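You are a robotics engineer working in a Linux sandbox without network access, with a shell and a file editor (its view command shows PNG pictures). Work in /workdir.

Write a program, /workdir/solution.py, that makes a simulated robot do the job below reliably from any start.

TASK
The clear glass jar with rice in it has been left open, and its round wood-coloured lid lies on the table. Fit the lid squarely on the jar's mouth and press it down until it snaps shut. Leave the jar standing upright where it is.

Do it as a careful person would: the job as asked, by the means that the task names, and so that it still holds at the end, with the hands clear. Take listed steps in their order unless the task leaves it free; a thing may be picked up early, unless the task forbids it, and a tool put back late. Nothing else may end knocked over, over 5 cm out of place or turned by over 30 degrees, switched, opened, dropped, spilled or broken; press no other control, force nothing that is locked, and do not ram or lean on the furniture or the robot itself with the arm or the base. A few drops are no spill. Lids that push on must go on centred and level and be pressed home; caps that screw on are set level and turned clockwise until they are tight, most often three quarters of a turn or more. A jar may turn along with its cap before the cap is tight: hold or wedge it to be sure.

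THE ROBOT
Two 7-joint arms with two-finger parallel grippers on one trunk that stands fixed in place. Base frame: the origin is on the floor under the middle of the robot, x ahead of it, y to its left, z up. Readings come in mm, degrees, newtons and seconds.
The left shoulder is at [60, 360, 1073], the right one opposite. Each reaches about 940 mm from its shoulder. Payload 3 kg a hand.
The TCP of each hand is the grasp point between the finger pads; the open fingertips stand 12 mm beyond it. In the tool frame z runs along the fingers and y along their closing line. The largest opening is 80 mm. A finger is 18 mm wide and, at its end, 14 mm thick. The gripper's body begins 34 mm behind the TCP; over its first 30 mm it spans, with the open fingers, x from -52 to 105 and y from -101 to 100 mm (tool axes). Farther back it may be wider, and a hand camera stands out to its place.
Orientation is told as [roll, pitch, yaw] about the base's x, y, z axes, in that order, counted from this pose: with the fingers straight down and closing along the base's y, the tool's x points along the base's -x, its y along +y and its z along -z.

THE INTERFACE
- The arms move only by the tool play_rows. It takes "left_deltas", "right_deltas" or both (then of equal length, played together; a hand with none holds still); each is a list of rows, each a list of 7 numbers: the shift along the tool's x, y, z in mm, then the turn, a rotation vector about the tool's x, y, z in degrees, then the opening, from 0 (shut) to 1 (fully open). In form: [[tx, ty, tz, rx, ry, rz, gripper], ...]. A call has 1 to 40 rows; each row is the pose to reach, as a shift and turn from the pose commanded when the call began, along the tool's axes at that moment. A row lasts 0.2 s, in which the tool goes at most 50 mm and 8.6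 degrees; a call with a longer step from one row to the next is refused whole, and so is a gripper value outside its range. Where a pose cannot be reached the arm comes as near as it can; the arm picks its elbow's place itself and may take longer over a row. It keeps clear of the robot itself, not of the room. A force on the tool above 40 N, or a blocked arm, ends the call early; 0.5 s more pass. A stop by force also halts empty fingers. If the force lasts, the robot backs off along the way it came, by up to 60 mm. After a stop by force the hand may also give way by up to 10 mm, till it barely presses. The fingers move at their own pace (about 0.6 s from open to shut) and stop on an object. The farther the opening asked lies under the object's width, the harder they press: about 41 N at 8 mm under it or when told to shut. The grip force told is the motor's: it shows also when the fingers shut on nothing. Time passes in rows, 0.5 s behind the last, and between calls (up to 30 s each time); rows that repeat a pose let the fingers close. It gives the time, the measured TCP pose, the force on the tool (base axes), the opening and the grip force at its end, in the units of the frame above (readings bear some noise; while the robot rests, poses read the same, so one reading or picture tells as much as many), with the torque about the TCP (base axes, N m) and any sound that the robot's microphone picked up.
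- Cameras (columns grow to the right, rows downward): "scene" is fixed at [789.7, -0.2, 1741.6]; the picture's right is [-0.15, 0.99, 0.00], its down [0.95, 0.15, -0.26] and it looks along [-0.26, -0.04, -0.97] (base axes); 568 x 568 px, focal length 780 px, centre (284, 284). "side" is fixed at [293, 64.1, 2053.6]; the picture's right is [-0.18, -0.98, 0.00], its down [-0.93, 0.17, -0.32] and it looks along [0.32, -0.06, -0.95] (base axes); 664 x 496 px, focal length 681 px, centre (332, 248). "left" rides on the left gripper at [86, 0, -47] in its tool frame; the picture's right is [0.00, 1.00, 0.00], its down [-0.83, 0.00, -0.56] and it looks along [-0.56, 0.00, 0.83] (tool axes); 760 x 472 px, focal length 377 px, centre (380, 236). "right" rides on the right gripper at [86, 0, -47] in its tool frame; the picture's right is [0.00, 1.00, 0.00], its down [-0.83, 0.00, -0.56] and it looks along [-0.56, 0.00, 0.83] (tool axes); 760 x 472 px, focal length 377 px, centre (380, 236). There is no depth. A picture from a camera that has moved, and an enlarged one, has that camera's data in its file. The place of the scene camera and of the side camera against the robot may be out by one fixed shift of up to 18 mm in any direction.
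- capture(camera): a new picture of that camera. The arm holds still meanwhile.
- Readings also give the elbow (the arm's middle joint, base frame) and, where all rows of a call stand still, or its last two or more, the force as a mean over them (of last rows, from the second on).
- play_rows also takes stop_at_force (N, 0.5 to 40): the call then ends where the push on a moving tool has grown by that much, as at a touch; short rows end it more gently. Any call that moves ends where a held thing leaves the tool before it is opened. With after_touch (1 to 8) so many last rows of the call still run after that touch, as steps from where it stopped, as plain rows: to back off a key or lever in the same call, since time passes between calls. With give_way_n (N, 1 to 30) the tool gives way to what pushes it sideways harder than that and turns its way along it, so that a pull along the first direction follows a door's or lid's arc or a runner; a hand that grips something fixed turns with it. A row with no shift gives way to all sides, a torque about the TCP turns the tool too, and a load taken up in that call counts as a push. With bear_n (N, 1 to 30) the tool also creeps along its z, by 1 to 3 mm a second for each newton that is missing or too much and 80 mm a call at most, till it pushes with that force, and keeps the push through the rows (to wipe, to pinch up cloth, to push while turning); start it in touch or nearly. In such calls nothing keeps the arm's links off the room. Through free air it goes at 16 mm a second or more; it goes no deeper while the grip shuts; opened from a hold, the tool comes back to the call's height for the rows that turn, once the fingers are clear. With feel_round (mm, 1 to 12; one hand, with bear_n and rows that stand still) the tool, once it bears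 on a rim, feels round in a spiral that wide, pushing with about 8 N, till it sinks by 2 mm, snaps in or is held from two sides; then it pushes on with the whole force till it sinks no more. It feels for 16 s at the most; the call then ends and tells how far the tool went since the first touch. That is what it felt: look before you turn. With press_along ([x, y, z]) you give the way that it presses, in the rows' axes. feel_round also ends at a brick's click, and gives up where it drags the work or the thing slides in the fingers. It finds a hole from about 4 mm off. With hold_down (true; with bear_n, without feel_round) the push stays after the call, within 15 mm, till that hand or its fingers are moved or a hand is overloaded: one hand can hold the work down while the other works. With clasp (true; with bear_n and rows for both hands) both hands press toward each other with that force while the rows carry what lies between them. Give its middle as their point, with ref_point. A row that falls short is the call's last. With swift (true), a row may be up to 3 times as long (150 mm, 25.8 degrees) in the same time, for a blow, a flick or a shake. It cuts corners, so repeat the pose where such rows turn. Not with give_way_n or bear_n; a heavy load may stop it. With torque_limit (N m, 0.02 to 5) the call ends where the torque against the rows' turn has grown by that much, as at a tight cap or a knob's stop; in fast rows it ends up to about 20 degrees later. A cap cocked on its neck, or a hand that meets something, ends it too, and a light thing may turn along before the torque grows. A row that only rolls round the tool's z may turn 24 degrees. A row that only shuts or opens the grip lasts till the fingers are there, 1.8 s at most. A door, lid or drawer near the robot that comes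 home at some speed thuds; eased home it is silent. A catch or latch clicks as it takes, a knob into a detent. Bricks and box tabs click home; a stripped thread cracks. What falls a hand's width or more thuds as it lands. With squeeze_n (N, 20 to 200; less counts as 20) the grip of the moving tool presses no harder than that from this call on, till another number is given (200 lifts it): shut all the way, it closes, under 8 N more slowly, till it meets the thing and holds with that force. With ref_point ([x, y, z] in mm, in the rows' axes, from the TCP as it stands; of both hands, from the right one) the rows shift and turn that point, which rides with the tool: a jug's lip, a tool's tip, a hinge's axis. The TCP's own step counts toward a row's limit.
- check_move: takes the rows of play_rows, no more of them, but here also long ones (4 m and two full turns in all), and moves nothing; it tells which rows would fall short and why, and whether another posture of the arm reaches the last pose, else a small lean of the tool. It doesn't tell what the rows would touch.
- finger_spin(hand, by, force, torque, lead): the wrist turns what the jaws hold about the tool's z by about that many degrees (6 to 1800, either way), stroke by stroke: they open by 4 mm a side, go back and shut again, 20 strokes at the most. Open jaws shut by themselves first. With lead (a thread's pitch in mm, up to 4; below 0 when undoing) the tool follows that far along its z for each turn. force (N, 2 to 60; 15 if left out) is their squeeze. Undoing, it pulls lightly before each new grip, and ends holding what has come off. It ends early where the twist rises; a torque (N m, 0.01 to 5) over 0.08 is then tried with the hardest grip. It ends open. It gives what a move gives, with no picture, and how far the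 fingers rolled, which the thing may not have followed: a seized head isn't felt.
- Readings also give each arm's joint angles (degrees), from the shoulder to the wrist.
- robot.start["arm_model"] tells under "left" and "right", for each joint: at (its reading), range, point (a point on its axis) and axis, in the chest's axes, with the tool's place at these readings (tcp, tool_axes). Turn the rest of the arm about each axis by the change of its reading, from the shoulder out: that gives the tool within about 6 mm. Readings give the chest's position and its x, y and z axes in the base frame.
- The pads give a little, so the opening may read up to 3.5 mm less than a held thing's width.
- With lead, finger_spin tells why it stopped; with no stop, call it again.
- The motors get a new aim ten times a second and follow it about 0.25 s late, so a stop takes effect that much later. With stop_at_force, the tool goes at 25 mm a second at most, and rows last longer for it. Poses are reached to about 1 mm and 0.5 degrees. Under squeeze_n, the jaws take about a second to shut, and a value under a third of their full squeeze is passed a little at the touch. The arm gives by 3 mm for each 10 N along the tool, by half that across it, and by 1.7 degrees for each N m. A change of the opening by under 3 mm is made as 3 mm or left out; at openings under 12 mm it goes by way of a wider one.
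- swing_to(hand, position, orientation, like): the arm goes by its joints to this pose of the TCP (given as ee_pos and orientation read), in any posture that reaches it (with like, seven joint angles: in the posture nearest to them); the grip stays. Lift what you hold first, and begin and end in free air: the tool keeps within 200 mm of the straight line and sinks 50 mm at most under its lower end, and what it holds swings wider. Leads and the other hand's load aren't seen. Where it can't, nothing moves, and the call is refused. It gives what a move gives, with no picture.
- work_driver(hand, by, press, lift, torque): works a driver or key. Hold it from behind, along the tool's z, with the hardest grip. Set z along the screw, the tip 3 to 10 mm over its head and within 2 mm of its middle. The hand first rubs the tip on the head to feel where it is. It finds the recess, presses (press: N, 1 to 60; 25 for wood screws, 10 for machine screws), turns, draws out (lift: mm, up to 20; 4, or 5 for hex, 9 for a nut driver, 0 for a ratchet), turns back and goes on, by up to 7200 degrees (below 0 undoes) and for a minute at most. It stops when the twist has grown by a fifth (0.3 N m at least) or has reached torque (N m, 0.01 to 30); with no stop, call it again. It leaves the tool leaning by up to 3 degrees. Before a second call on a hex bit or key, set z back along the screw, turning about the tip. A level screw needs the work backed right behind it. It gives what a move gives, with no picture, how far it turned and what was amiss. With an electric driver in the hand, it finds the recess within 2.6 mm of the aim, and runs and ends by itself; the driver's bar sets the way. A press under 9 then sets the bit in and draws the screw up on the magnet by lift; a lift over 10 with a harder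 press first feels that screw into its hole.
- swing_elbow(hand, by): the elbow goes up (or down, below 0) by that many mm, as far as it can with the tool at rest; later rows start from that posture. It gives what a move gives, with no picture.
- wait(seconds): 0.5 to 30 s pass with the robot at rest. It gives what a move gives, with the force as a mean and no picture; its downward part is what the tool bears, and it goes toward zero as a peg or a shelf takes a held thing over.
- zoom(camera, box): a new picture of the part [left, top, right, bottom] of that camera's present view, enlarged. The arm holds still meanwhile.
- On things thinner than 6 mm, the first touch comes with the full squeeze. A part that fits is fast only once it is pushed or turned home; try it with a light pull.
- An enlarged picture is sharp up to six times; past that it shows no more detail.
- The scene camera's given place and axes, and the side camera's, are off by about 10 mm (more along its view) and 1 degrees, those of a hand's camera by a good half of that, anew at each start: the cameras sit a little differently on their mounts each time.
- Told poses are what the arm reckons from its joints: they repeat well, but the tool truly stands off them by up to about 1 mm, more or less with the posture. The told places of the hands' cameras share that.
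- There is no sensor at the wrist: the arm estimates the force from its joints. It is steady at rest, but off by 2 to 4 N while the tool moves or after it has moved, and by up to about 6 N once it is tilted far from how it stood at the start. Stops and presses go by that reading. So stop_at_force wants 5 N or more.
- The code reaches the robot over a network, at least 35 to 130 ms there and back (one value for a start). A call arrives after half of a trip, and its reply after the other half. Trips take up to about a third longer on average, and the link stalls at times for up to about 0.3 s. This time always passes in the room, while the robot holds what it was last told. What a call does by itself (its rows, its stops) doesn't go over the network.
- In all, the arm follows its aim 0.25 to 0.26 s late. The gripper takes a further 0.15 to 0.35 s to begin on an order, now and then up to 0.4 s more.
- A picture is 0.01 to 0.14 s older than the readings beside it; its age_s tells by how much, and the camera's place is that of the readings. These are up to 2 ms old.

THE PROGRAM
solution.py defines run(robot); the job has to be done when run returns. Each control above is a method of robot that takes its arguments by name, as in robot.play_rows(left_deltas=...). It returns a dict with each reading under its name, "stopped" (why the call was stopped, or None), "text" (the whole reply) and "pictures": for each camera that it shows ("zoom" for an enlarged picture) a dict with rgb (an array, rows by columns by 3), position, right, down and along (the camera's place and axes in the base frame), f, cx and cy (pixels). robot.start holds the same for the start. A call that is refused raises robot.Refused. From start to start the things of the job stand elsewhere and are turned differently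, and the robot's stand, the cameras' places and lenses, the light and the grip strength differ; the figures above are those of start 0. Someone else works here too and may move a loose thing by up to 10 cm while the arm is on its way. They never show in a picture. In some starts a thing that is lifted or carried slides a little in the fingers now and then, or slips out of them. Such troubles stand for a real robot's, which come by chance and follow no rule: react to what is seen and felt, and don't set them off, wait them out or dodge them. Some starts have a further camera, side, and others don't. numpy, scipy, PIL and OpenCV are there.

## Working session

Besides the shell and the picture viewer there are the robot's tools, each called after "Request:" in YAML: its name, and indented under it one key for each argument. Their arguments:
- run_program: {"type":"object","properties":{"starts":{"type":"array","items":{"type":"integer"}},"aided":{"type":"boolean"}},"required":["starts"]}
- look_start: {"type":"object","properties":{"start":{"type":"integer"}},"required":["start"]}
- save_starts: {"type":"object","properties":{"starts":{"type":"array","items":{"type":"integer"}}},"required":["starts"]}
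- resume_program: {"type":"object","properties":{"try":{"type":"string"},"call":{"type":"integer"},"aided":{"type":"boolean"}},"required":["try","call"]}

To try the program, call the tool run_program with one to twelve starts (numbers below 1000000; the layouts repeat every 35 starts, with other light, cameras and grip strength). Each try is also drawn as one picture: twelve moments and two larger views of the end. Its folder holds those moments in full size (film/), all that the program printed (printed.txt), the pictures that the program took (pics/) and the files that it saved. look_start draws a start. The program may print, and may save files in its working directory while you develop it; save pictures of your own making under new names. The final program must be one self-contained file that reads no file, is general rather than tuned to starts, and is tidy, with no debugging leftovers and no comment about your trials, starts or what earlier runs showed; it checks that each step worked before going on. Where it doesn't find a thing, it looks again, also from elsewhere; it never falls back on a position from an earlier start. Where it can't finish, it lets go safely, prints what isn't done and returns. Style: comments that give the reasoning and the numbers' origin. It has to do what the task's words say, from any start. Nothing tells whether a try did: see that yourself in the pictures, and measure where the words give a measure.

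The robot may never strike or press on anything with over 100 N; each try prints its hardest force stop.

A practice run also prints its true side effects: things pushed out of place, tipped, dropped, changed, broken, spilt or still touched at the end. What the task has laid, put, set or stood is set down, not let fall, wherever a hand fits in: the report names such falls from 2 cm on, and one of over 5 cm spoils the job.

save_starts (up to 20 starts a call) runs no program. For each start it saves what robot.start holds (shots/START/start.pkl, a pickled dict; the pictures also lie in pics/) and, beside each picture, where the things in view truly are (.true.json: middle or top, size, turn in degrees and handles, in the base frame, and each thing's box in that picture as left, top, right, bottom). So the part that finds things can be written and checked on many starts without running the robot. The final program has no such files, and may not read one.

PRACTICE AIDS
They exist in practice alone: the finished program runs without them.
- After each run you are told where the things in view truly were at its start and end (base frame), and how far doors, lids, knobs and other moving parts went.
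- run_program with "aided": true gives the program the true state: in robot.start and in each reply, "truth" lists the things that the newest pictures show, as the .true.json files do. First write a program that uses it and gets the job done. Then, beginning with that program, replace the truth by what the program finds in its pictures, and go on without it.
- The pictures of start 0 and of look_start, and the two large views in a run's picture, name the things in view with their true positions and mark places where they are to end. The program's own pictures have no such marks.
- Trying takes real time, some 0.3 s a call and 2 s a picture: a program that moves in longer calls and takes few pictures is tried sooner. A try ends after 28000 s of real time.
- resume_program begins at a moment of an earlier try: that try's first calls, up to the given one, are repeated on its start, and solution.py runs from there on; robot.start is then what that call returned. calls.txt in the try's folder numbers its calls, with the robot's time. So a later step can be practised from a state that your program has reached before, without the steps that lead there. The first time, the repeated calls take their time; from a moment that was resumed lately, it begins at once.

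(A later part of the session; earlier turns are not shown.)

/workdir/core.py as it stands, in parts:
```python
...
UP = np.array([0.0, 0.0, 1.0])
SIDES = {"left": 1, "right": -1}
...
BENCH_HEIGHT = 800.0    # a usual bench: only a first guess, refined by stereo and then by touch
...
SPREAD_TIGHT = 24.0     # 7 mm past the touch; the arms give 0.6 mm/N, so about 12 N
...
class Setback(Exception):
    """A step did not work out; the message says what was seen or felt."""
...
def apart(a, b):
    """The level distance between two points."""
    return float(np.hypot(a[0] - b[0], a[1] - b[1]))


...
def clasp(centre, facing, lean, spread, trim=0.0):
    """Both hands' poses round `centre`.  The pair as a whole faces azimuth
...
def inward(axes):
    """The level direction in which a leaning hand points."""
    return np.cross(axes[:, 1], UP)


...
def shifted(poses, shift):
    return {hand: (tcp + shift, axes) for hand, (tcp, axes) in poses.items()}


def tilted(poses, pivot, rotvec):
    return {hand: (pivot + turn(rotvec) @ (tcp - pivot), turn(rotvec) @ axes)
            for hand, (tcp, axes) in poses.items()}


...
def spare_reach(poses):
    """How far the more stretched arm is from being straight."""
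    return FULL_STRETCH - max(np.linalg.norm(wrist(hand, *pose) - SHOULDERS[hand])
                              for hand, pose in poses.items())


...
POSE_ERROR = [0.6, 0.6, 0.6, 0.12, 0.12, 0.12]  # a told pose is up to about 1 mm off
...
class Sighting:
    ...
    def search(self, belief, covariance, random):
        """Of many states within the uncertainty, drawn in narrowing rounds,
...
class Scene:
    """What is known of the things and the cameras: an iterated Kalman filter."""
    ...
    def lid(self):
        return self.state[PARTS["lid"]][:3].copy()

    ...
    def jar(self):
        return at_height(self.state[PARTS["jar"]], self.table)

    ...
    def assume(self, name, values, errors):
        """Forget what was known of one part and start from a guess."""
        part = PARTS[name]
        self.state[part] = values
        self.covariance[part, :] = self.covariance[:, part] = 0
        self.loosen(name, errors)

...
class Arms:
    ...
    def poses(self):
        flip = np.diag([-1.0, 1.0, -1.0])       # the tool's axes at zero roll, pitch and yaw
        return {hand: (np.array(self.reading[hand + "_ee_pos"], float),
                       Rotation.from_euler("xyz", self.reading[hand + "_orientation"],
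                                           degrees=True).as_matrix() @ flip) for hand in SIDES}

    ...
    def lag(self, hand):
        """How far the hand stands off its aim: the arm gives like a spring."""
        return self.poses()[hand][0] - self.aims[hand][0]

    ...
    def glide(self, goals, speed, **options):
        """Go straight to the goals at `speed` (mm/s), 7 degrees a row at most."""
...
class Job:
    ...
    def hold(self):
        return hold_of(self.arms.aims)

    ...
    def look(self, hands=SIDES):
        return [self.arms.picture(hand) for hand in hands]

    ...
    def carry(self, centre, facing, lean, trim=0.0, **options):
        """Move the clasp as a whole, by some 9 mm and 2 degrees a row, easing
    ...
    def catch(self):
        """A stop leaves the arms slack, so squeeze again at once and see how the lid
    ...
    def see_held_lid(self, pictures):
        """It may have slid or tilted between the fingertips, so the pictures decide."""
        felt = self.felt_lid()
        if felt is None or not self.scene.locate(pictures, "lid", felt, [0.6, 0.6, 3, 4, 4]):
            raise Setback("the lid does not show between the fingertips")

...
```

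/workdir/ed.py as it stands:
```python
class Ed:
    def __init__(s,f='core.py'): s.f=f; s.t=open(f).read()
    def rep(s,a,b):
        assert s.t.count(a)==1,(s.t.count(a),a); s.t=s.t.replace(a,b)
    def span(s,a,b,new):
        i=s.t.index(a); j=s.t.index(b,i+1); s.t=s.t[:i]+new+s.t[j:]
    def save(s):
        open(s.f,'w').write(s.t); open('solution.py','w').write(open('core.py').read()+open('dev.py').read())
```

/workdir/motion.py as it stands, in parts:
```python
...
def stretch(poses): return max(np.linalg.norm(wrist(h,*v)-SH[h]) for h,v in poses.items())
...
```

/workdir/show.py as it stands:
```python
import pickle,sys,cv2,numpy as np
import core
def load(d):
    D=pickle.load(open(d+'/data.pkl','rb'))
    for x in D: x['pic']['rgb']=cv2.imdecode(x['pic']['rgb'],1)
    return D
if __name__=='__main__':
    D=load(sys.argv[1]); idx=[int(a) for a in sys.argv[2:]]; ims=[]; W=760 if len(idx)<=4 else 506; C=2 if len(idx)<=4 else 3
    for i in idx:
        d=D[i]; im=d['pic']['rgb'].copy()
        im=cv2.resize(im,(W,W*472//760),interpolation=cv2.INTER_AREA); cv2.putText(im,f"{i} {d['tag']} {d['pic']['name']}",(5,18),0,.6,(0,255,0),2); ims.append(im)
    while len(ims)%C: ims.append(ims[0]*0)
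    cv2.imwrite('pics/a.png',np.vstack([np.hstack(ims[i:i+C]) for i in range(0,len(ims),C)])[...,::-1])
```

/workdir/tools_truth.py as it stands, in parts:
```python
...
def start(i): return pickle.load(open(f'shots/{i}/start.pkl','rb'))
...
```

View /workdir/pics/a.png

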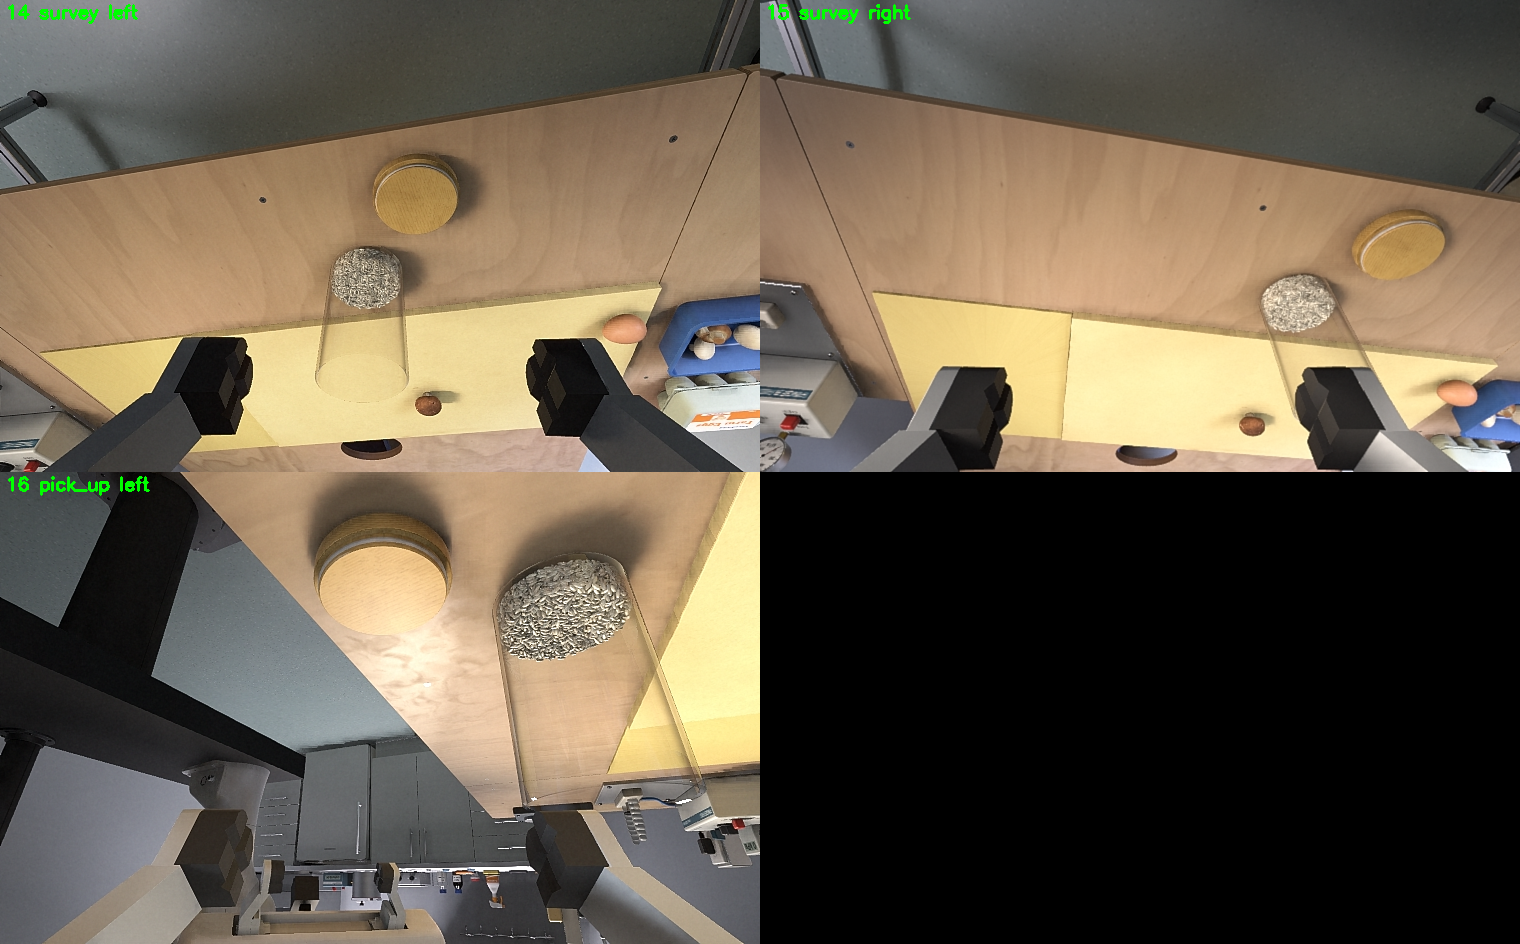

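```bash
cd /workdir && cat > t12.py <<'E'
import glob,sys
from core import *
from show import load
np.set_printoptions(precision=2,suppress=True,linewidth=200)
rng=np.random.default_rng(0)
def degrade(p,noise,bl,gain):
    im=p['rgb'].astype(np.float32)*gain
    if bl: im=cv2.GaussianBlur(im,(0,0),bl)
    return {**p,'rgb':np.clip(im+rng.normal(0,noise,im.shape),0,255).astype(np.uint8)}
R={}
for d in sorted(glob.glob('runs/018_*'))[1:9]:
    D=load(d); i=[k for k,x in enumerate(D) if 'bring' in x['tag']][0]; h=[k for k,x in enumerate(D) if 'pick_up' in x['tag']][0]
    ref=None
    for lev in ((0,0,1),(4,.7,.9),(7,1.,.8),(10,1.3,.7)):
        def sc(i):
            s=Scene(); s.state,s.covariance,s.table=D[i]['state'].copy(),D[i]['cov'].copy(),D[i]['table']; return s,[degrade(D[k]['pic'],*lev) for k in (i,i+1)]
        def fit(s,P,thing):
            for hand in SIDES: s.assume(hand+' pose',0,POSE_ERROR); s.assume(hand+' swell',0,[.7 if thing=='lid' else .2])
            return s.fit(P,thing)[0]
        s,P=sc(h); q0=fit(s,P,'lid'); l0=s.lid
        s,P=sc(i); s.assume('lid',D[i+2]['state'][:5],[.6,.6,3,4,4]); q1=fit(s,P,'lid'); s.assume('jar',s.jar[:2],[12,12]); q2=fit(s,P,'jar')
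        v=(l0,s.lid,s.jar); ref=ref or v
        R.setdefault(lev,[]).append([q0,q1,q2,*[np.linalg.norm(a-b) for a,b in zip(v,ref)]])
for k,v in R.items(): print(k); print(np.array(v).T)
E
time python t12.py
```

```text
(0, 0, 1)
[[0.78 0.91 0.83 0.86 0.89 0.89 0.77 0.83]
 [0.89 0.89 0.92 0.91 0.94 0.9  0.93 0.89]
 [0.82 0.93 0.82 0.94 0.98 0.98 0.98 0.75]
 [0.   0.   0.   0.   0.   0.   0.   0.  ]
 [0.   0.   0.   0.   0.   0.   0.   0.  ]
 [0.   0.   0.   0.   0.   0.   0.   0.  ]]
(4, 0.7, 0.9)
[[0.74 0.83 0.77 0.81 0.81 0.83 0.8  0.82]
 [0.91 0.92 0.9  0.92 0.93 0.92 0.97 0.89]
 [0.72 0.88 0.75 0.94 0.98 0.96 0.97 0.87]
 [0.19 0.34 0.18 0.6  0.35 0.23 0.22 0.09]
 [0.08 0.07 0.08 0.07 0.02 0.03 0.16 0.09]
 [2.15 0.1  1.33 0.08 0.07 0.02 0.22 2.26]]
(7, 1.0, 0.8)
[[0.8  0.73 0.65 0.81 0.65 0.7  0.77 0.82]
 [0.89 0.92 0.9  0.92 0.91 0.92 0.96 0.9 ]
 [0.66 0.88 0.71 0.9  0.98 0.94 0.95 0.86]
 [0.7  0.29 0.34 0.69 1.4  0.34 0.55 0.4 ]
 [0.13 0.08 0.05 0.1  0.15 0.06 0.2  0.16]
 [3.77 0.15 0.47 0.21 0.2  0.08 0.34 2.37]]
(10, 1.3, 0.7)
[[0.66 0.62 0.67 0.67 0.65 0.55 0.67 0.72]
 [0.91 0.85 0.85 0.92 0.91 0.94 0.95 0.92]
 [0.76 0.85 0.61 0.83 0.94 0.9  0.87 0.74]
 [0.49 0.41 0.35 1.11 1.23 1.03 1.   0.67]
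 [0.26 0.05 0.16 0.28 0.08 0.13 0.26 0.21]
 [2.26 0.1  1.44 0.59 0.13 0.35 0.47 0.3 ]]
real	0m25.236s
user	0m46.155s
sys	0m2.198s
```

```bash
cd /workdir && cat > js.py <<'E'
import sys,glob,re,json,numpy as np
np.set_printoptions(precision=1,suppress=True,linewidth=200)
def jar(s):
    for f in glob.glob(f'shots/{s%35}/pics/*.true.json'):
        for t in json.load(open(f))['things']:
            if t['name'].startswith('glass'): return np.array(t['centre'][:2])
for n in sys.argv[1:]:
  for f in sorted(glob.glob(f'runs/{n}_*/log.txt')):
    s=int(re.search(r'start(\d+)',f)[1]); T=jar(s); L=open(f).read().splitlines()
    J=[(float(m[1]),np.array(m[2].split(),float)) for l in L for m in [re.search(r' jar right.*q=(\S+) chi=\S+ \[(.*?)\]',l)] if m]
    if not J or T is None: continue
    st=[l for l in L if 'steer_lid l' in l][-1]; F=[np.array(x.split(),float) for x in re.findall(r'F\[(.*?)\]',st)]
    m=[np.array(m[1].split(),float) for l in L for m in [re.search(r'look_at_mouth lid.*chi=\S+ \[(.*?)\]',l)] if m]
    print(s,[q for q,_ in J][:3],'first',J[0][1]-T,'used',J[-2][1]-T,'rest-used',m[0][:2]-J[-2][1],'F',F[0]+F[1],len(J))
E
python js.py 018 019 020
```

```text
116 [0.82, 0.93, 0.94] first [-0.5 -0.9] used [-0.5 -0.8] rest-used [-0.2 -0.1] F [ 0.8 -1.7  1.2] 4
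117 [0.92, 0.98, 0.97] first [-0.2 -1.3] used [ 0.1 -1. ] rest-used [ 0.6 -0.6] F [ 0.9 -2.3 -0.4] 4
118 [0.82, 0.83, 0.86] first [ 0.2 -0.6] used [ 0.4 -0.4] rest-used [0.8 0.5] F [ 0.3 -0.8 -2.1] 4
119 [0.94, 0.94, 0.94] first [ 0.3 -0.7] used [ 0.2 -0.3] rest-used [ 0.  -0.9] F [ 0.6 -2.8  4.4] 4
120 [0.98, 0.98, 0.93] first [ 0.7 -0.1] used [0.7 0.1] rest-used [ 0.5 -0.1] F [ 2.1 -0.1 -2. ] 4
121 [0.98, 0.97, 0.97] first [-0.6 -0.6] used [-0.5 -0.5] rest-used [ 0.2 -0.2] F [-2.9  0.3 -1.6] 4
122 [0.98, 0.95, 0.93] first [ 0.2 -0.3] used [ 0.1 -0.3] rest-used [ 0.4 -0.1] F [-0.7 -3.5  3.1] 4
123 [0.86, 0.98, 0.96] first [ 0.7 -0.3] used [ 0.5 -0.4] rest-used [-0.4 -0.1] F [-2.3  2.3  3.1] 4
124 [0.98, 0.98, 0.95] first [-0.2 -1. ] used [ 0.  -0.7] rest-used [-0.2  0.3] F [ 0.5 -0.9  1.7] 4
125 [0.97, 0.98, 1.0] first [-0.2 -0.7] used [ 0.1 -0.5] rest-used [0.1 0.3] F [0.2 0.3 0.3] 4
126 [0.95, 0.94, 0.93] first [-0.3  0.7] used [-0.5  0.5] rest-used [0.3 1.1] F [0.2 0.5 0.7] 4
111 [0.96, 0.99, 0.94] first [0.2 0. ] used [0.2 0.2] rest-used [ 0.6 -0.2] F [ 0.1 -0.8  0. ] 4
115 [0.98, 0.99, 1.0] first [-0.1 -0.4] used [ 0.  -0.6] rest-used [0.6 0.5] F [-4.8  1.   5.1] 4
116 [0.04, 0.84, 0.94] first [ -5.  -76.3] used [-0.3  0. ] rest-used [ 6.3 -1. ] F [-1.8 -1.5  1.5] 9
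119 [0.14, 0.98, 0.95] first [98.5 27.5] used [ 0.3 -0.1] rest-used [0.8 4. ] F [ 2.1 -2.8  4.8] 9
123 [0.72, 0.83, 0.97] first [-0.1 -2.2] used [ 0.  -0.5] rest-used [ 0.3 -0.1] F [-1.4 -0.4  4.8] 5
124 [0.99, 0.96, 0.93] first [-0.4 -0.8] used [ 0.8 -2.2] rest-used [-7.4 -4.1] F [0.5 0.6 1.6] 8
109 [0.94, 0.86, 0.86] first [-0.1  0. ] used [-0.1 -0.5] rest-used [-0.2  0.4] F [-0.2 -1.1 -2.7] 4
110 [0.93, 0.74, 0.73] first [0.7 1.8] used [0.6 0.5] rest-used [-0.6  0.3] F [-0.3 -4.2  0.4] 4
116 [0.74, 0.94, 0.94] first [-1.3 -2.8] used [-0.9 -1.4] rest-used [0.1 0. ] F [ 0.  -0.5  0.2] 4Traceback (most recent call last):
  File "/workdir/js.py", line 12, in <module>
    st=[l for l in L if 'steer_lid l' in l][-1]; F=[np.array(x.split(),float) for x in re.findall(r'F\[(.*?)\]',st)]
       ~~~~~~~~~~~~~~~~~~~~~~~~~~~~~~~~~~~~^^^^
IndexError: list index out of range
```

```bash
cd /workdir && cat > e1.py <<'E'
from ed import Ed
e = Ed()
e.rep('''        # A true match has most of its outline on edges and lies within seven
        # standard deviations of what was believed.
        if share > 0.6 and surprise < 7:
            return True
''', '''        # A true match has most of its outline on edges (bare background gives under
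        # a fifth) and lies within seven standard deviations of what was believed.
        if share > self.least_share and surprise < 7:
            return True
        # Glare that hides part of an outline won't go away, so a near miss lowers the demand.
        if share > 0.45:
            self.least_share = max(self.least_share - 0.04, 0.45)
''')
e.rep('''        self.table = BENCH_HEIGHT
''', '''        self.table = BENCH_HEIGHT
        self.least_share = 0.6
''')
e.rep('''    def felt_lid(self):''', '''    def squeezes(self):
        """Whether the lid keeps the hands from their aims: by 14 mm in all if it
        sits well, by less if it has tilted."""
        return self.clasping and sum(self.arms.lag(hand) @ inward(axes)
                                     for hand, (_, axes) in self.arms.aims.items()) < -3

    def felt_lid(self):''')
e.rep('''        in and out so as not to jerk the lid."""
''', '''        in and out so as not to jerk the lid."""
        if spare_reach(clasp(centre, facing, lean, SPREAD_TIGHT)) < 0:
            raise Setback("the lid would have to go beyond the arms' reach")
''')
e.rep('''            elif self.felt_lid() is None:
                raise Setback("the lid has left''', '''            elif not self.squeezes():
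                raise Setback("the lid has left''')
e.rep('''        # A lid that has slid meets the table up to 10 mm early; the arms' give takes that up.
        self.carry(place + 12 * UP, *posture, stop_at_force=15)
        self.carry(place, *posture)
''', '''        # A lid that has slid or tilted meets the table early, which ends the last stretch.
        # 15 N is beyond what the squeeze and the reading's error vary by.
        last = min(self.hold[2] - place[2], 30) * UP
        self.carry(place + last, *posture, stop_at_force=15)
        self.arms.glide(shifted(self.arms.aims, -last), 15, stop_at_force=15)
''')
e.rep('''        if self.felt_lid() is not None and self.taken_from is not None and not self.arms.snapped:
''', '''        if self.squeezes() and self.taken_from is not None and not self.arms.snapped:
''')
e.rep('''# Measures of the two things.  The lid is a disc with a rounded top edge on a
# plug that carries a grey seal; its heights count from the plug's underside.
''', '''# The two things' outer sizes, and details scaled to them from close-up pictures.
# The lid is a disc with a rounded top edge on a plug that carries a grey seal;
# its heights count from the plug's underside.
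''')
e.save()
E
python e1.py; grep -n "" runs/020_start124/calls.txt | sed -n 28,38p
cat > h.py <<'E'
def _sink(s):
    # make the lid slide in the clasp by slackening it
    a = s.arms
    a.glide({h: (t - 0.0 * inward(x), x) for h, (t, x) in a.poses().items()}, 30)
    for i in range(3):
        a.glide(shifted(a.aims, -40 * UP), 200); a.glide(shifted(a.aims, 40 * UP), 200)
        s.see_held_lid(s.look())
        if s.felt_lid()[2] - s.scene.lid[2] > 4.5: break
    a.reading['stopped'] = 'left the tool'; s.catch()
_HOOKS = {
 (689,140): [(_after,'lift_to',_sink)],     # 111
 (654,173): [(_after,'bring_to_jar',_sink)],     # 123
 (651,180): [(_after,'grip',_fail),(_after,'steer_lid',_fail)],     # 116
}
E
cat core.py dev.py hooks.py h.py > solution.py
```

```text
28:28 38.3 s capture
29:29 38.4 s capture
30:30 40.3 s play_rows
31:31 41.2 s play_rows
32:32 42.1 s play_rows
33:33 43.3 s play_rows
34:34 46.8 s play_rows
35:35 46.8 s capture
36:36 46.8 s capture
37:37 51.8 s play_rows
38:38 51.9 s capture
```

Request:
run_program:
  starts: [6,123,116]
  aided: true

```text
start 6: the program ran to its end; ended at 89 s after 77 calls; force stops 0; side effects: none; picture: runs/021_start6/film.png
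truly, at the start (base frame, mm): glass storage jar middle [689.0, 140.0, 882.0], turned 19.0 degrees; lid middle [700.0, -120.0, 813.0], turned -90.0 degrees
truly, at the end (base frame, mm): glass storage jar middle [689.0, 140.0, 882.0], turned 19.0 degrees; lid middle [689.0, 140.0, 968.0], turned -114.0 degrees
The grip slipped and was renewed; the lid sits 2 mm lower in it.
The lid has snapped shut on the jar.

start 123: the program ran to its end; ended at 86 s after 76 calls; force stops 0; side effects: none; picture: runs/021_start123/film.png
truly, at the start (base frame, mm): glass storage jar middle [654.0, 173.0, 882.0], turned 20.0 degrees; lid middle [700.0, -120.0, 813.0], turned -90.0 degrees
truly, at the end (base frame, mm): glass storage jar middle [654.0, 173.0, 882.0], turned 20.0 degrees; lid middle [654.0, 173.0, 968.0], turned -122.0 degrees
The grip slipped and was renewed; the lid sits -2 mm lower in it.
The lid has snapped shut on the jar.

start 116: the program ran to its end; ended at 184 s after 127 calls; force stops 0; side effects: none; picture: runs/021_start116/film.png
truly, at the start (base frame, mm): glass storage jar middle [651.0, 180.0, 882.0], turned 123.0 degrees; lid middle [700.0, -70.0, 813.0], turned -90.0 degrees
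truly, at the end (base frame, mm): glass storage jar middle [651.0, 180.0, 882.0], turned 123.0 degrees; lid middle [651.0, 180.0, 968.0], turned -123.0 degrees
Setback: HOOK.
Setback: HOOK.
The lid has snapped shut on the jar.
```

```bash
cd /workdir && cat > e1.py <<'E'
from ed import Ed
e = Ed()
e.rep('''        sunk = self.felt_lid()[2] - scene.lid[2]
        print(f"The grip slipped and was renewed; the lid sits {sunk:.0f} mm lower in it.")
        if sunk > 4 and apart(scene.lid, scene.jar) > 10:
''', '''        print("The grip slipped and was renewed.")
        if self.felt_lid()[2] - scene.lid[2] > 4 and apart(scene.lid, scene.jar) > 10:
''')
e.rep('by 14 mm in all if it\n        sits well, by less if it has tilted.', 'by over 10 mm in all\n        if it sits well, by less if it has tilted.')
e.save()
E
python e1.py; grep -A3 "put_back" runs/021_start116/log.txt | cut -c1-190 | head -24
```

```text
 84.3 withdraw/put_back/lift_to/carry l [ 641.4  220.7 1065.3] e[ 0.4  4.9 -0.6] F[ 0.5  6.2 -0.1] g77.6 r [ 642.6  136.4 1066.4] e[ 1.6 -5.   0.1] F[ 0.4 -9.7  0. ] g77.3 
 90.6 withdraw/put_back/carry l [ 674.2  -36.9 1066.5] e[-1.9  2.1 -1. ] F[-6.9  5.7  0.5] g77.6 r [ 721.4 -107.6 1064.6] e[ 4.7 -6.2 -0. ] F[ 9.3 -8.7  1.1] g77.4 
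100.1 withdraw/put_back/carry l [673.5 -36.3 852.7] e[-2.6  2.7 -1.3] F[-6.1  5.4  2.1] g77.7 r [ 720.7 -106.4  852.8] e[ 4.  -5.   1.7] F[ 6.8 -8.7 -0.6] g77.4 
102.9 withdraw/put_back l [673.6 -36.5 822.5] e[-2.5  2.5 -1.5] F[-4.3  9.1  1.5] g77.7 r [ 720.9 -106.5  822.7] e[ 4.2 -5.1  1.6] F[  7.2 -10.5   1.8] g77.4 
104.3 withdraw/let_go l [673.3 -36.2 821.7] e[-0.3  0.3 -0.8] F[0.9 1.7 2.3] g77.1 r [ 721.3 -106.9  823. ] e[ 0.4 -0.4  0.3] F[ 1.3 -4.1  0. ] g77.0 
105.3 withdraw/let_go l [666.7 -29.8 823.3] e[0. 0. 0.] F[ 1.1 -2.2  2. ] g76.0 r [ 724.2 -115.5  822.9] e[0. 0. 0.] F[-0.6 -1.9 -0.3] g76.0 {'stopped in row 3 (left hand)': 'the held thing 
106.2 withdraw/let_go l [664.2 -26.6 822.5] e[ 0.1 -0.4  0. ] F[ 1.5 -2.3  0.8] g76.0 r [ 726.  -119.3  823. ] e[-0.2  0.2  0.3] F[-0.9 -1.2 -0.6] g76.0 
```

Request:
resume_program:
  try: "020_start124"
  call: 33
  aided: true

```text
start 124: the program ran to its end; ended at 281 s after 149 calls; force stops 0; side effects: none; picture: runs/022_start124/film.png
truly, at the start (base frame, mm): glass storage jar middle [797.0, 100.0, 882.0], turned 59.0 degrees; lid middle [750.0, -120.0, 813.0], turned -90.0 degrees
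truly, at the end (base frame, mm): glass storage jar middle [797.0, 100.0, 882.0], turned 59.0 degrees; lid middle [679.0, 182.0, 813.0], turned -171.0 degrees
Setback: the lid does not show where it was.
Setback: the lid does not show where it was.
Setback: the lid does not show where it was.
Setback: the lid does not show where it was.
Setback: the lid does not show where it was.
Setback: the lid does not show where it was.
Setback: the lid does not show where it was.
Setback: the lid does not show where it was.
Setback: the lid does not show where it was.
Setback: the lid does not show where it was.
Setback: the lid does not show where it was.
Setback: the lid does not show where it was.
Not done: the jar is not shut.
```

Request:
run_program:
  starts: [127,128,129,130,131,132,133,134,135,136,137,138]

```text
start 127: the program ran to its end; ended at 100 s after 70 calls; force stops 0; side effects: none; picture: runs/023_start127/film.png
truly, at the start (base frame, mm): glass storage jar middle [647.0, 111.0, 882.0], turned 178.0 degrees; lid middle [750.0, -120.0, 813.0], turned -90.0 degrees
truly, at the end (base frame, mm): glass storage jar middle [647.0, 111.0, 882.0], turned 178.0 degrees; lid middle [647.0, 111.0, 968.0], turned -124.0 degrees
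truly, parts that move: left soft finger tip turns from 0 (shut) to 40 (open) degrees: -0 at the start, -0 to -0 on the way, -0 at the end; left soft finger upper link turns from 0 (shut) to 40 (open) degrees: -0.1 at the start, -0.1 to -0.1 on the way, -0.1 at the end
The lid has snapped shut on the jar.

start 128: the program ran to its end; ended at 76 s after 59 calls; force stops 0; side effects: none; picture: runs/023_start128/film.png
truly, at the start (base frame, mm): glass storage jar middle [694.0, 214.0, 882.0], turned 116.0 degrees; lid middle [750.0, -70.0, 813.0], turned -90.0 degrees
truly, at the end (base frame, mm): glass storage jar middle [694.0, 214.0, 882.0], turned 116.0 degrees; lid middle [694.0, 214.0, 968.0], turned -125.0 degrees
The lid has snapped shut on the jar.

start 129: the program ran to its end; ended at 105 s after 70 calls; force stops 0; side effects: none; picture: runs/023_start129/film.png
truly, at the start (base frame, mm): glass storage jar middle [758.0, 50.0, 882.0], turned 98.0 degrees; lid middle [750.0, -120.0, 813.0], turned -90.0 degrees
truly, at the end (base frame, mm): glass storage jar middle [758.0, 50.0, 882.0], turned 98.0 degrees; lid middle [758.0, 50.0, 968.0], turned -133.0 degrees
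truly, parts that move: left soft finger tip turns from 0 (shut) to 40 (open) degrees: -0 at the start, -0 to -0 on the way, -0 at the end; left soft finger upper link turns from 0 (shut) to 40 (open) degrees: -0.1 at the start, -0.1 to -0.1 on the way, -0.1 at the end; left soft finger lower link turns from 0 (shut) to 40 (open) degrees: -0.1 at the start, -0.1 to -0.1 on the way, -0.1 at the end
The lid has snapped shut on the jar.

start 130: the program ran to its end; ended at 76 s after 59 calls; force stops 0; side effects: none; picture: runs/023_start130/film.png
truly, at the start (base frame, mm): glass storage jar middle [648.0, 72.0, 882.0], turned -173.0 degrees; lid middle [700.0, -170.0, 813.0], turned -90.0 degrees
truly, at the end (base frame, mm): glass storage jar middle [648.0, 72.0, 882.0], turned -173.0 degrees; lid middle [648.0, 72.0, 968.0], turned -135.0 degrees
The lid has snapped shut on the jar.

start 131: the program ran to its end; ended at 103 s after 72 calls; force stops 0; side effects: none; picture: runs/023_start131/film.png
truly, at the start (base frame, mm): glass storage jar middle [784.0, 59.0, 882.0], turned 68.0 degrees; lid middle [750.0, -120.0, 813.0], turned -90.0 degrees
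truly, at the end (base frame, mm): glass storage jar middle [784.0, 59.0, 882.0], turned 68.0 degrees; lid middle [784.0, 59.0, 968.0], turned -135.0 degrees
truly, parts that move: left soft finger tip turns from 0 (shut) to 40 (open) degrees: -0 at the start, -0 to -0 on the way, -0 at the end; left soft finger upper link turns from 0 (shut) to 40 (open) degrees: -0.1 at the start, -0.1 to -0.1 on the way, -0.1 at the end
The lid has snapped shut on the jar.

start 132: the program ran to its end; ended at 75 s after 59 calls; force stops 0; side effects: none; picture: runs/023_start132/film.png
truly, at the start (base frame, mm): glass storage jar middle [689.0, 164.0, 882.0], turned 135.0 degrees; lid middle [700.0, -70.0, 813.0], turned -90.0 degrees
truly, at the end (base frame, mm): glass storage jar middle [689.0, 164.0, 882.0], turned 135.0 degrees; lid middle [689.0, 164.0, 968.0], turned -133.0 degrees
The lid has snapped shut on the jar.

start 133: the program ran to its end; ended at 100 s after 71 calls; force stops 0; side effects: none; picture: runs/023_start133/film.png
truly, at the start (base frame, mm): glass storage jar middle [713.0, 41.0, 882.0], turned 87.0 degrees; lid middle [700.0, -120.0, 813.0], turned -90.0 degrees
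truly, at the end (base frame, mm): glass storage jar middle [713.0, 41.0, 882.0], turned 87.0 degrees; lid middle [713.0, 41.0, 968.0], turned -132.0 degrees
truly, parts that move: left soft finger tip turns from 0 (shut) to 40 (open) degrees: -0 at the start, -0 to -0 on the way, -0 at the end; left soft finger upper link turns from 0 (shut) to 40 (open) degrees: -0.1 at the start, -0.1 to -0.1 on the way, -0.1 at the end; left soft finger lower link turns from 0 (shut) to 40 (open) degrees: -0.1 at the start, -0.1 to -0.1 on the way, -0.1 at the end
The lid has snapped shut on the jar.

start 134: the program ran to its end; ended at 79 s after 60 calls; force stops 0; side effects: none; picture: runs/023_start134/film.png
truly, at the start (base frame, mm): glass storage jar middle [728.0, 149.0, 882.0], turned -162.0 degrees; lid middle [700.0, -120.0, 813.0], turned -90.0 degrees
truly, at the end (base frame, mm): glass storage jar middle [728.0, 149.0, 882.0], turned -162.0 degrees; lid middle [728.0, 149.0, 968.0], turned -130.0 degrees
The lid has snapped shut on the jar.

start 135: the program ran to its end; ended at 101 s after 70 calls; force stops 0; side effects: none; picture: runs/023_start135/film.png
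truly, at the start (base frame, mm): glass storage jar middle [663.0, 96.0, 882.0], turned 63.0 degrees; lid middle [750.0, -120.0, 813.0], turned -90.0 degrees
truly, at the end (base frame, mm): glass storage jar middle [663.0, 96.0, 882.0], turned 62.0 degrees; lid middle [664.0, 96.0, 968.0], turned -133.0 degrees
The lid has snapped shut on the jar.

start 136: the program ran to its end; ended at 120 s after 82 calls; force stops 0; side effects: none; picture: runs/023_start136/film.png
truly, at the start (base frame, mm): glass storage jar middle [722.0, 222.0, 882.0], turned -21.0 degrees
truly, at the end (base frame, mm): glass storage jar middle [722.0, 222.0, 882.0], turned -21.0 degrees; lid middle [722.0, 222.0, 968.0], turned -126.0 degrees
The lid has snapped shut on the jar.

start 137: the program ran to its end; ended at 109 s after 78 calls; force stops 0; side effects: none; picture: runs/023_start137/film.png
truly, at the start (base frame, mm): glass storage jar middle [806.0, 30.0, 882.0], turned 10.0 degrees; lid middle [750.0, -170.0, 813.0], turned -90.0 degrees
truly, at the end (base frame, mm): glass storage jar middle [806.0, 30.0, 882.0], turned 10.0 degrees; lid middle [806.0, 30.0, 968.0], turned -125.0 degrees
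The grip slipped and was renewed.
The lid has snapped shut on the jar.

start 138: the program ran to its end; ended at 76 s after 60 calls; force stops 0; side effects: none; picture: runs/023_start138/film.png
truly, at the start (base frame, mm): glass storage jar middle [795.0, 128.0, 882.0], turned -159.0 degrees; lid middle [750.0, -170.0, 813.0], turned -90.0 degrees
truly, at the end (base frame, mm): glass storage jar middle [795.0, 128.0, 882.0], turned -159.0 degrees; lid middle [795.0, 128.0, 968.0], turned -137.0 degrees
The lid has snapped shut on the jar.
```

Request:
run_program:
  starts: [139,140,141,142,143,144,145,146,147,148,149,150]

```text
start 139: the program ran to its end; ended at 141 s after 103 calls; force stops 0; side effects: none; picture: runs/024_start139/film.png
truly, at the start (base frame, mm): glass storage jar middle [738.0, 37.0, 882.0], turned -134.0 degrees
truly, at the end (base frame, mm): glass storage jar middle [738.0, 37.0, 882.0], turned -134.0 degrees; lid middle [738.0, 37.0, 967.0], turned -141.0 degrees
truly, parts that move: left soft finger tip turns from 0 (shut) to 40 (open) degrees: -0 at the start, -0 to -0 on the way, -0 at the end; left soft finger upper link turns from 0 (shut) to 40 (open) degrees: -0.1 at the start, -0.1 to -0.1 on the way, -0.1 at the end; left soft finger lower link turns from 0 (shut) to 40 (open) degrees: -0.1 at the start, -0.1 to -0.1 on the way, -0.1 at the end; left soft finger root turns from 0 (shut) to 40 (open) degrees: -0.2 at the start, -0.2 to -0.2 on the way, -0.2 at the end
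Setback: the lid is not felt between the fingertips.
The lid has snapped shut on the jar.

start 140: the program ran to its end; ended at 80 s after 60 calls; force stops 0; side effects: none; picture: runs/024_start140/film.png
truly, at the start (base frame, mm): glass storage jar middle [724.0, 122.0, 882.0], turned 71.0 degrees; lid middle [750.0, -170.0, 813.0], turned -90.0 degrees
truly, at the end (base frame, mm): glass storage jar middle [724.0, 122.0, 882.0], turned 71.0 degrees; lid middle [724.0, 122.0, 968.0], turned -123.0 degrees
The lid has snapped shut on the jar.

start 141: the program ran to its end; ended at 113 s after 73 calls; force stops 0; side effects: none; picture: runs/024_start141/film.png
truly, at the start (base frame, mm): glass storage jar middle [617.0, 156.0, 882.0], turned 94.0 degrees; lid middle [700.0, -170.0, 813.0], turned -90.0 degrees
truly, at the end (base frame, mm): glass storage jar middle [617.0, 156.0, 882.0], turned 94.0 degrees; lid middle [617.0, 156.0, 968.0], turned -123.0 degrees
The jar does not show where it was; looking for it.
The jar does not show where it was; looking for it.
The lid has snapped shut on the jar.

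start 142: the program ran to its end; ended at 109 s after 71 calls; force stops 0; side effects: none; picture: runs/024_start142/film.png
truly, at the start (base frame, mm): glass storage jar middle [731.0, 198.0, 882.0], turned 104.0 degrees; lid middle [800.0, -120.0, 813.0], turned -90.0 degrees
truly, at the end (base frame, mm): glass storage jar middle [731.0, 198.0, 882.0], turned 104.0 degrees; lid middle [731.0, 198.0, 968.0], turned -144.0 degrees
The lid has snapped shut on the jar.

start 143: the program ran to its end; ended at 121 s after 82 calls; force stops 0; side effects: none; picture: runs/024_start143/film.png
truly, at the start (base frame, mm): glass storage jar middle [650.0, 51.0, 882.0], turned 157.0 degrees; lid middle [750.0, -120.0, 813.0], turned -90.0 degrees
truly, at the end (base frame, mm): glass storage jar middle [650.0, 51.0, 882.0], turned 157.0 degrees; lid middle [650.0, 51.0, 968.0], turned -134.0 degrees
truly, parts that move: left soft finger root turns from 0 (shut) to 40 (open) degrees: -0.2 at the start, -0.2 to -0.2 on the way, -0.2 at the end; left soft finger tip turns from 0 (shut) to 40 (open) degrees: -0 at the start, -0 to -0 on the way, -0 at the end; left soft finger upper link turns from 0 (shut) to 40 (open) degrees: -0.1 at the start, -0.1 to -0.1 on the way, -0.1 at the end; left soft finger lower link turns from 0 (shut) to 40 (open) degrees: -0.1 at the start, -0.1 to -0.1 on the way, -0.1 at the end
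Setback: the hand was stopped while it slid the lid.
The lid has snapped shut on the jar.

start 144: the program ran to its end; ended at 104 s after 72 calls; force stops 0; side effects: none; picture: runs/024_start144/film.png
truly, at the start (base frame, mm): glass storage jar middle [841.0, 161.0, 882.0], turned -68.0 degrees; lid middle [800.0, -120.0, 813.0], turned -90.0 degrees
truly, at the end (base frame, mm): glass storage jar middle [841.0, 161.0, 882.0], turned -68.0 degrees; lid middle [841.0, 161.0, 968.0], turned -116.0 degrees
The lid has snapped shut on the jar.

start 145: the program ran to its end; ended at 101 s after 70 calls; force stops 0; side effects: none; picture: runs/024_start145/film.png
truly, at the start (base frame, mm): glass storage jar middle [604.0, 103.0, 882.0], turned -114.0 degrees; lid middle [700.0, -70.0, 813.0], turned -90.0 degrees
truly, at the end (base frame, mm): glass storage jar middle [604.0, 103.0, 882.0], turned -114.0 degrees; lid middle [604.0, 103.0, 968.0], turned -133.0 degrees
truly, parts that move: left soft finger lower link turns from 0 (shut) to 40 (open) degrees: -0.1 at the start, -0.1 to -0.1 on the way, -0.1 at the end; left soft finger root turns from 0 (shut) to 40 (open) degrees: -0.2 at the start, -0.2 to -0.2 on the way, -0.2 at the end; left soft finger tip turns from 0 (shut) to 40 (open) degrees: -0 at the start, -0 to -0 on the way, -0 at the end; left soft finger upper link turns from 0 (shut) to 40 (open) degrees: -0.1 at the start, -0.1 to -0.1 on the way, -0.1 at the end
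The lid has snapped shut on the jar.

start 146: the program ran to its end; ended at 76 s after 59 calls; force stops 0; side effects: none; picture: runs/024_start146/film.png
truly, at the start (base frame, mm): glass storage jar middle [689.0, 140.0, 882.0], turned 19.0 degrees; lid middle [700.0, -120.0, 813.0], turned -90.0 degrees
truly, at the end (base frame, mm): glass storage jar middle [689.0, 140.0, 882.0], turned 19.0 degrees; lid middle [690.0, 140.0, 968.0], turned -115.0 degrees
The lid has snapped shut on the jar.

start 147: the program ran to its end; ended at 76 s after 60 calls; force stops 0; side effects: none; picture: runs/024_start147/film.png
truly, at the start (base frame, mm): glass storage jar middle [708.0, 62.0, 882.0], turned 95.0 degrees; lid middle [700.0, -170.0, 813.0], turned -90.0 degrees
truly, at the end (base frame, mm): glass storage jar middle [708.0, 62.0, 882.0], turned 95.0 degrees; lid middle [708.0, 62.0, 968.0], turned -134.0 degrees
The lid has snapped shut on the jar.

start 148: the program ran to its end; ended at 105 s after 71 calls; force stops 0; side effects: none; picture: runs/024_start148/film.png
truly, at the start (base frame, mm): glass storage jar middle [705.0, 51.0, 882.0], turned -120.0 degrees
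truly, at the end (base frame, mm): glass storage jar middle [705.0, 51.0, 882.0], turned -120.0 degrees; lid middle [705.0, 51.0, 968.0], turned -122.0 degrees
truly, parts that move: left soft finger tip turns from 0 (shut) to 40 (open) degrees: -0 at the start, -0 to -0 on the way, -0 at the end; left soft finger upper link turns from 0 (shut) to 40 (open) degrees: -0.1 at the start, -0.1 to -0.1 on the way, -0.1 at the end; left soft finger lower link turns from 0 (shut) to 40 (open) degrees: -0.1 at the start, -0.1 to -0.1 on the way, -0.1 at the end
The lid has snapped shut on the jar.

start 149: the program ran to its end; ended at 102 s after 69 calls; force stops 0; side effects: none; picture: runs/024_start149/film.png
truly, at the start (base frame, mm): glass storage jar middle [687.0, 0.0, 882.0], turned -125.0 degrees; lid middle [750.0, -170.0, 813.0], turned -90.0 degrees
truly, at the end (base frame, mm): glass storage jar middle [687.0, 0.0, 882.0], turned -125.0 degrees; lid middle [687.0, 0.0, 968.0], turned -129.0 degrees
truly, parts that move: left soft finger tip turns from 0 (shut) to 40 (open) degrees: -0 at the start, -0 to -0 on the way, -0 at the end; left soft finger upper link turns from 0 (shut) to 40 (open) degrees: -0.1 at the start, -0.1 to -0.1 on the way, -0.1 at the end; left soft finger lower link turns from 0 (shut) to 40 (open) degrees: -0.1 at the start, -0.1 to -0.1 on the way, -0.1 at the end; left soft finger root turns from 0 (shut) to 40 (open) degrees: -0.2 at the start, -0.2 to -0.2 on the way, -0.2 at the end
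The lid has snapped shut on the jar.

start 150: the program ran to its end; ended at 101 s after 72 calls; force stops 0; side effects: none; picture: runs/024_start150/film.png
truly, at the start (base frame, mm): glass storage jar middle [795.0, 19.0, 882.0], turned 113.0 degrees; lid middle [750.0, -120.0, 813.0], turned -90.0 degrees
truly, at the end (base frame, mm): glass storage jar middle [795.0, 19.0, 882.0], turned 112.0 degrees; lid middle [795.0, 19.0, 968.0], turned -130.0 degrees
truly, parts that move: left soft finger tip turns from 0 (shut) to 40 (open) degrees: -0 at the start, -0 to -0 on the way, -0 at the end; left soft finger upper link turns from 0 (shut) to 40 (open) degrees: -0.1 at the start, -0.1 to -0.1 on the way, -0.1 at the end; left soft finger lower link turns from 0 (shut) to 40 (open) degrees: -0.1 at the start, -0.1 to -0.1 on the way, -0.1 at the end
The lid has snapped shut on the jar.
```

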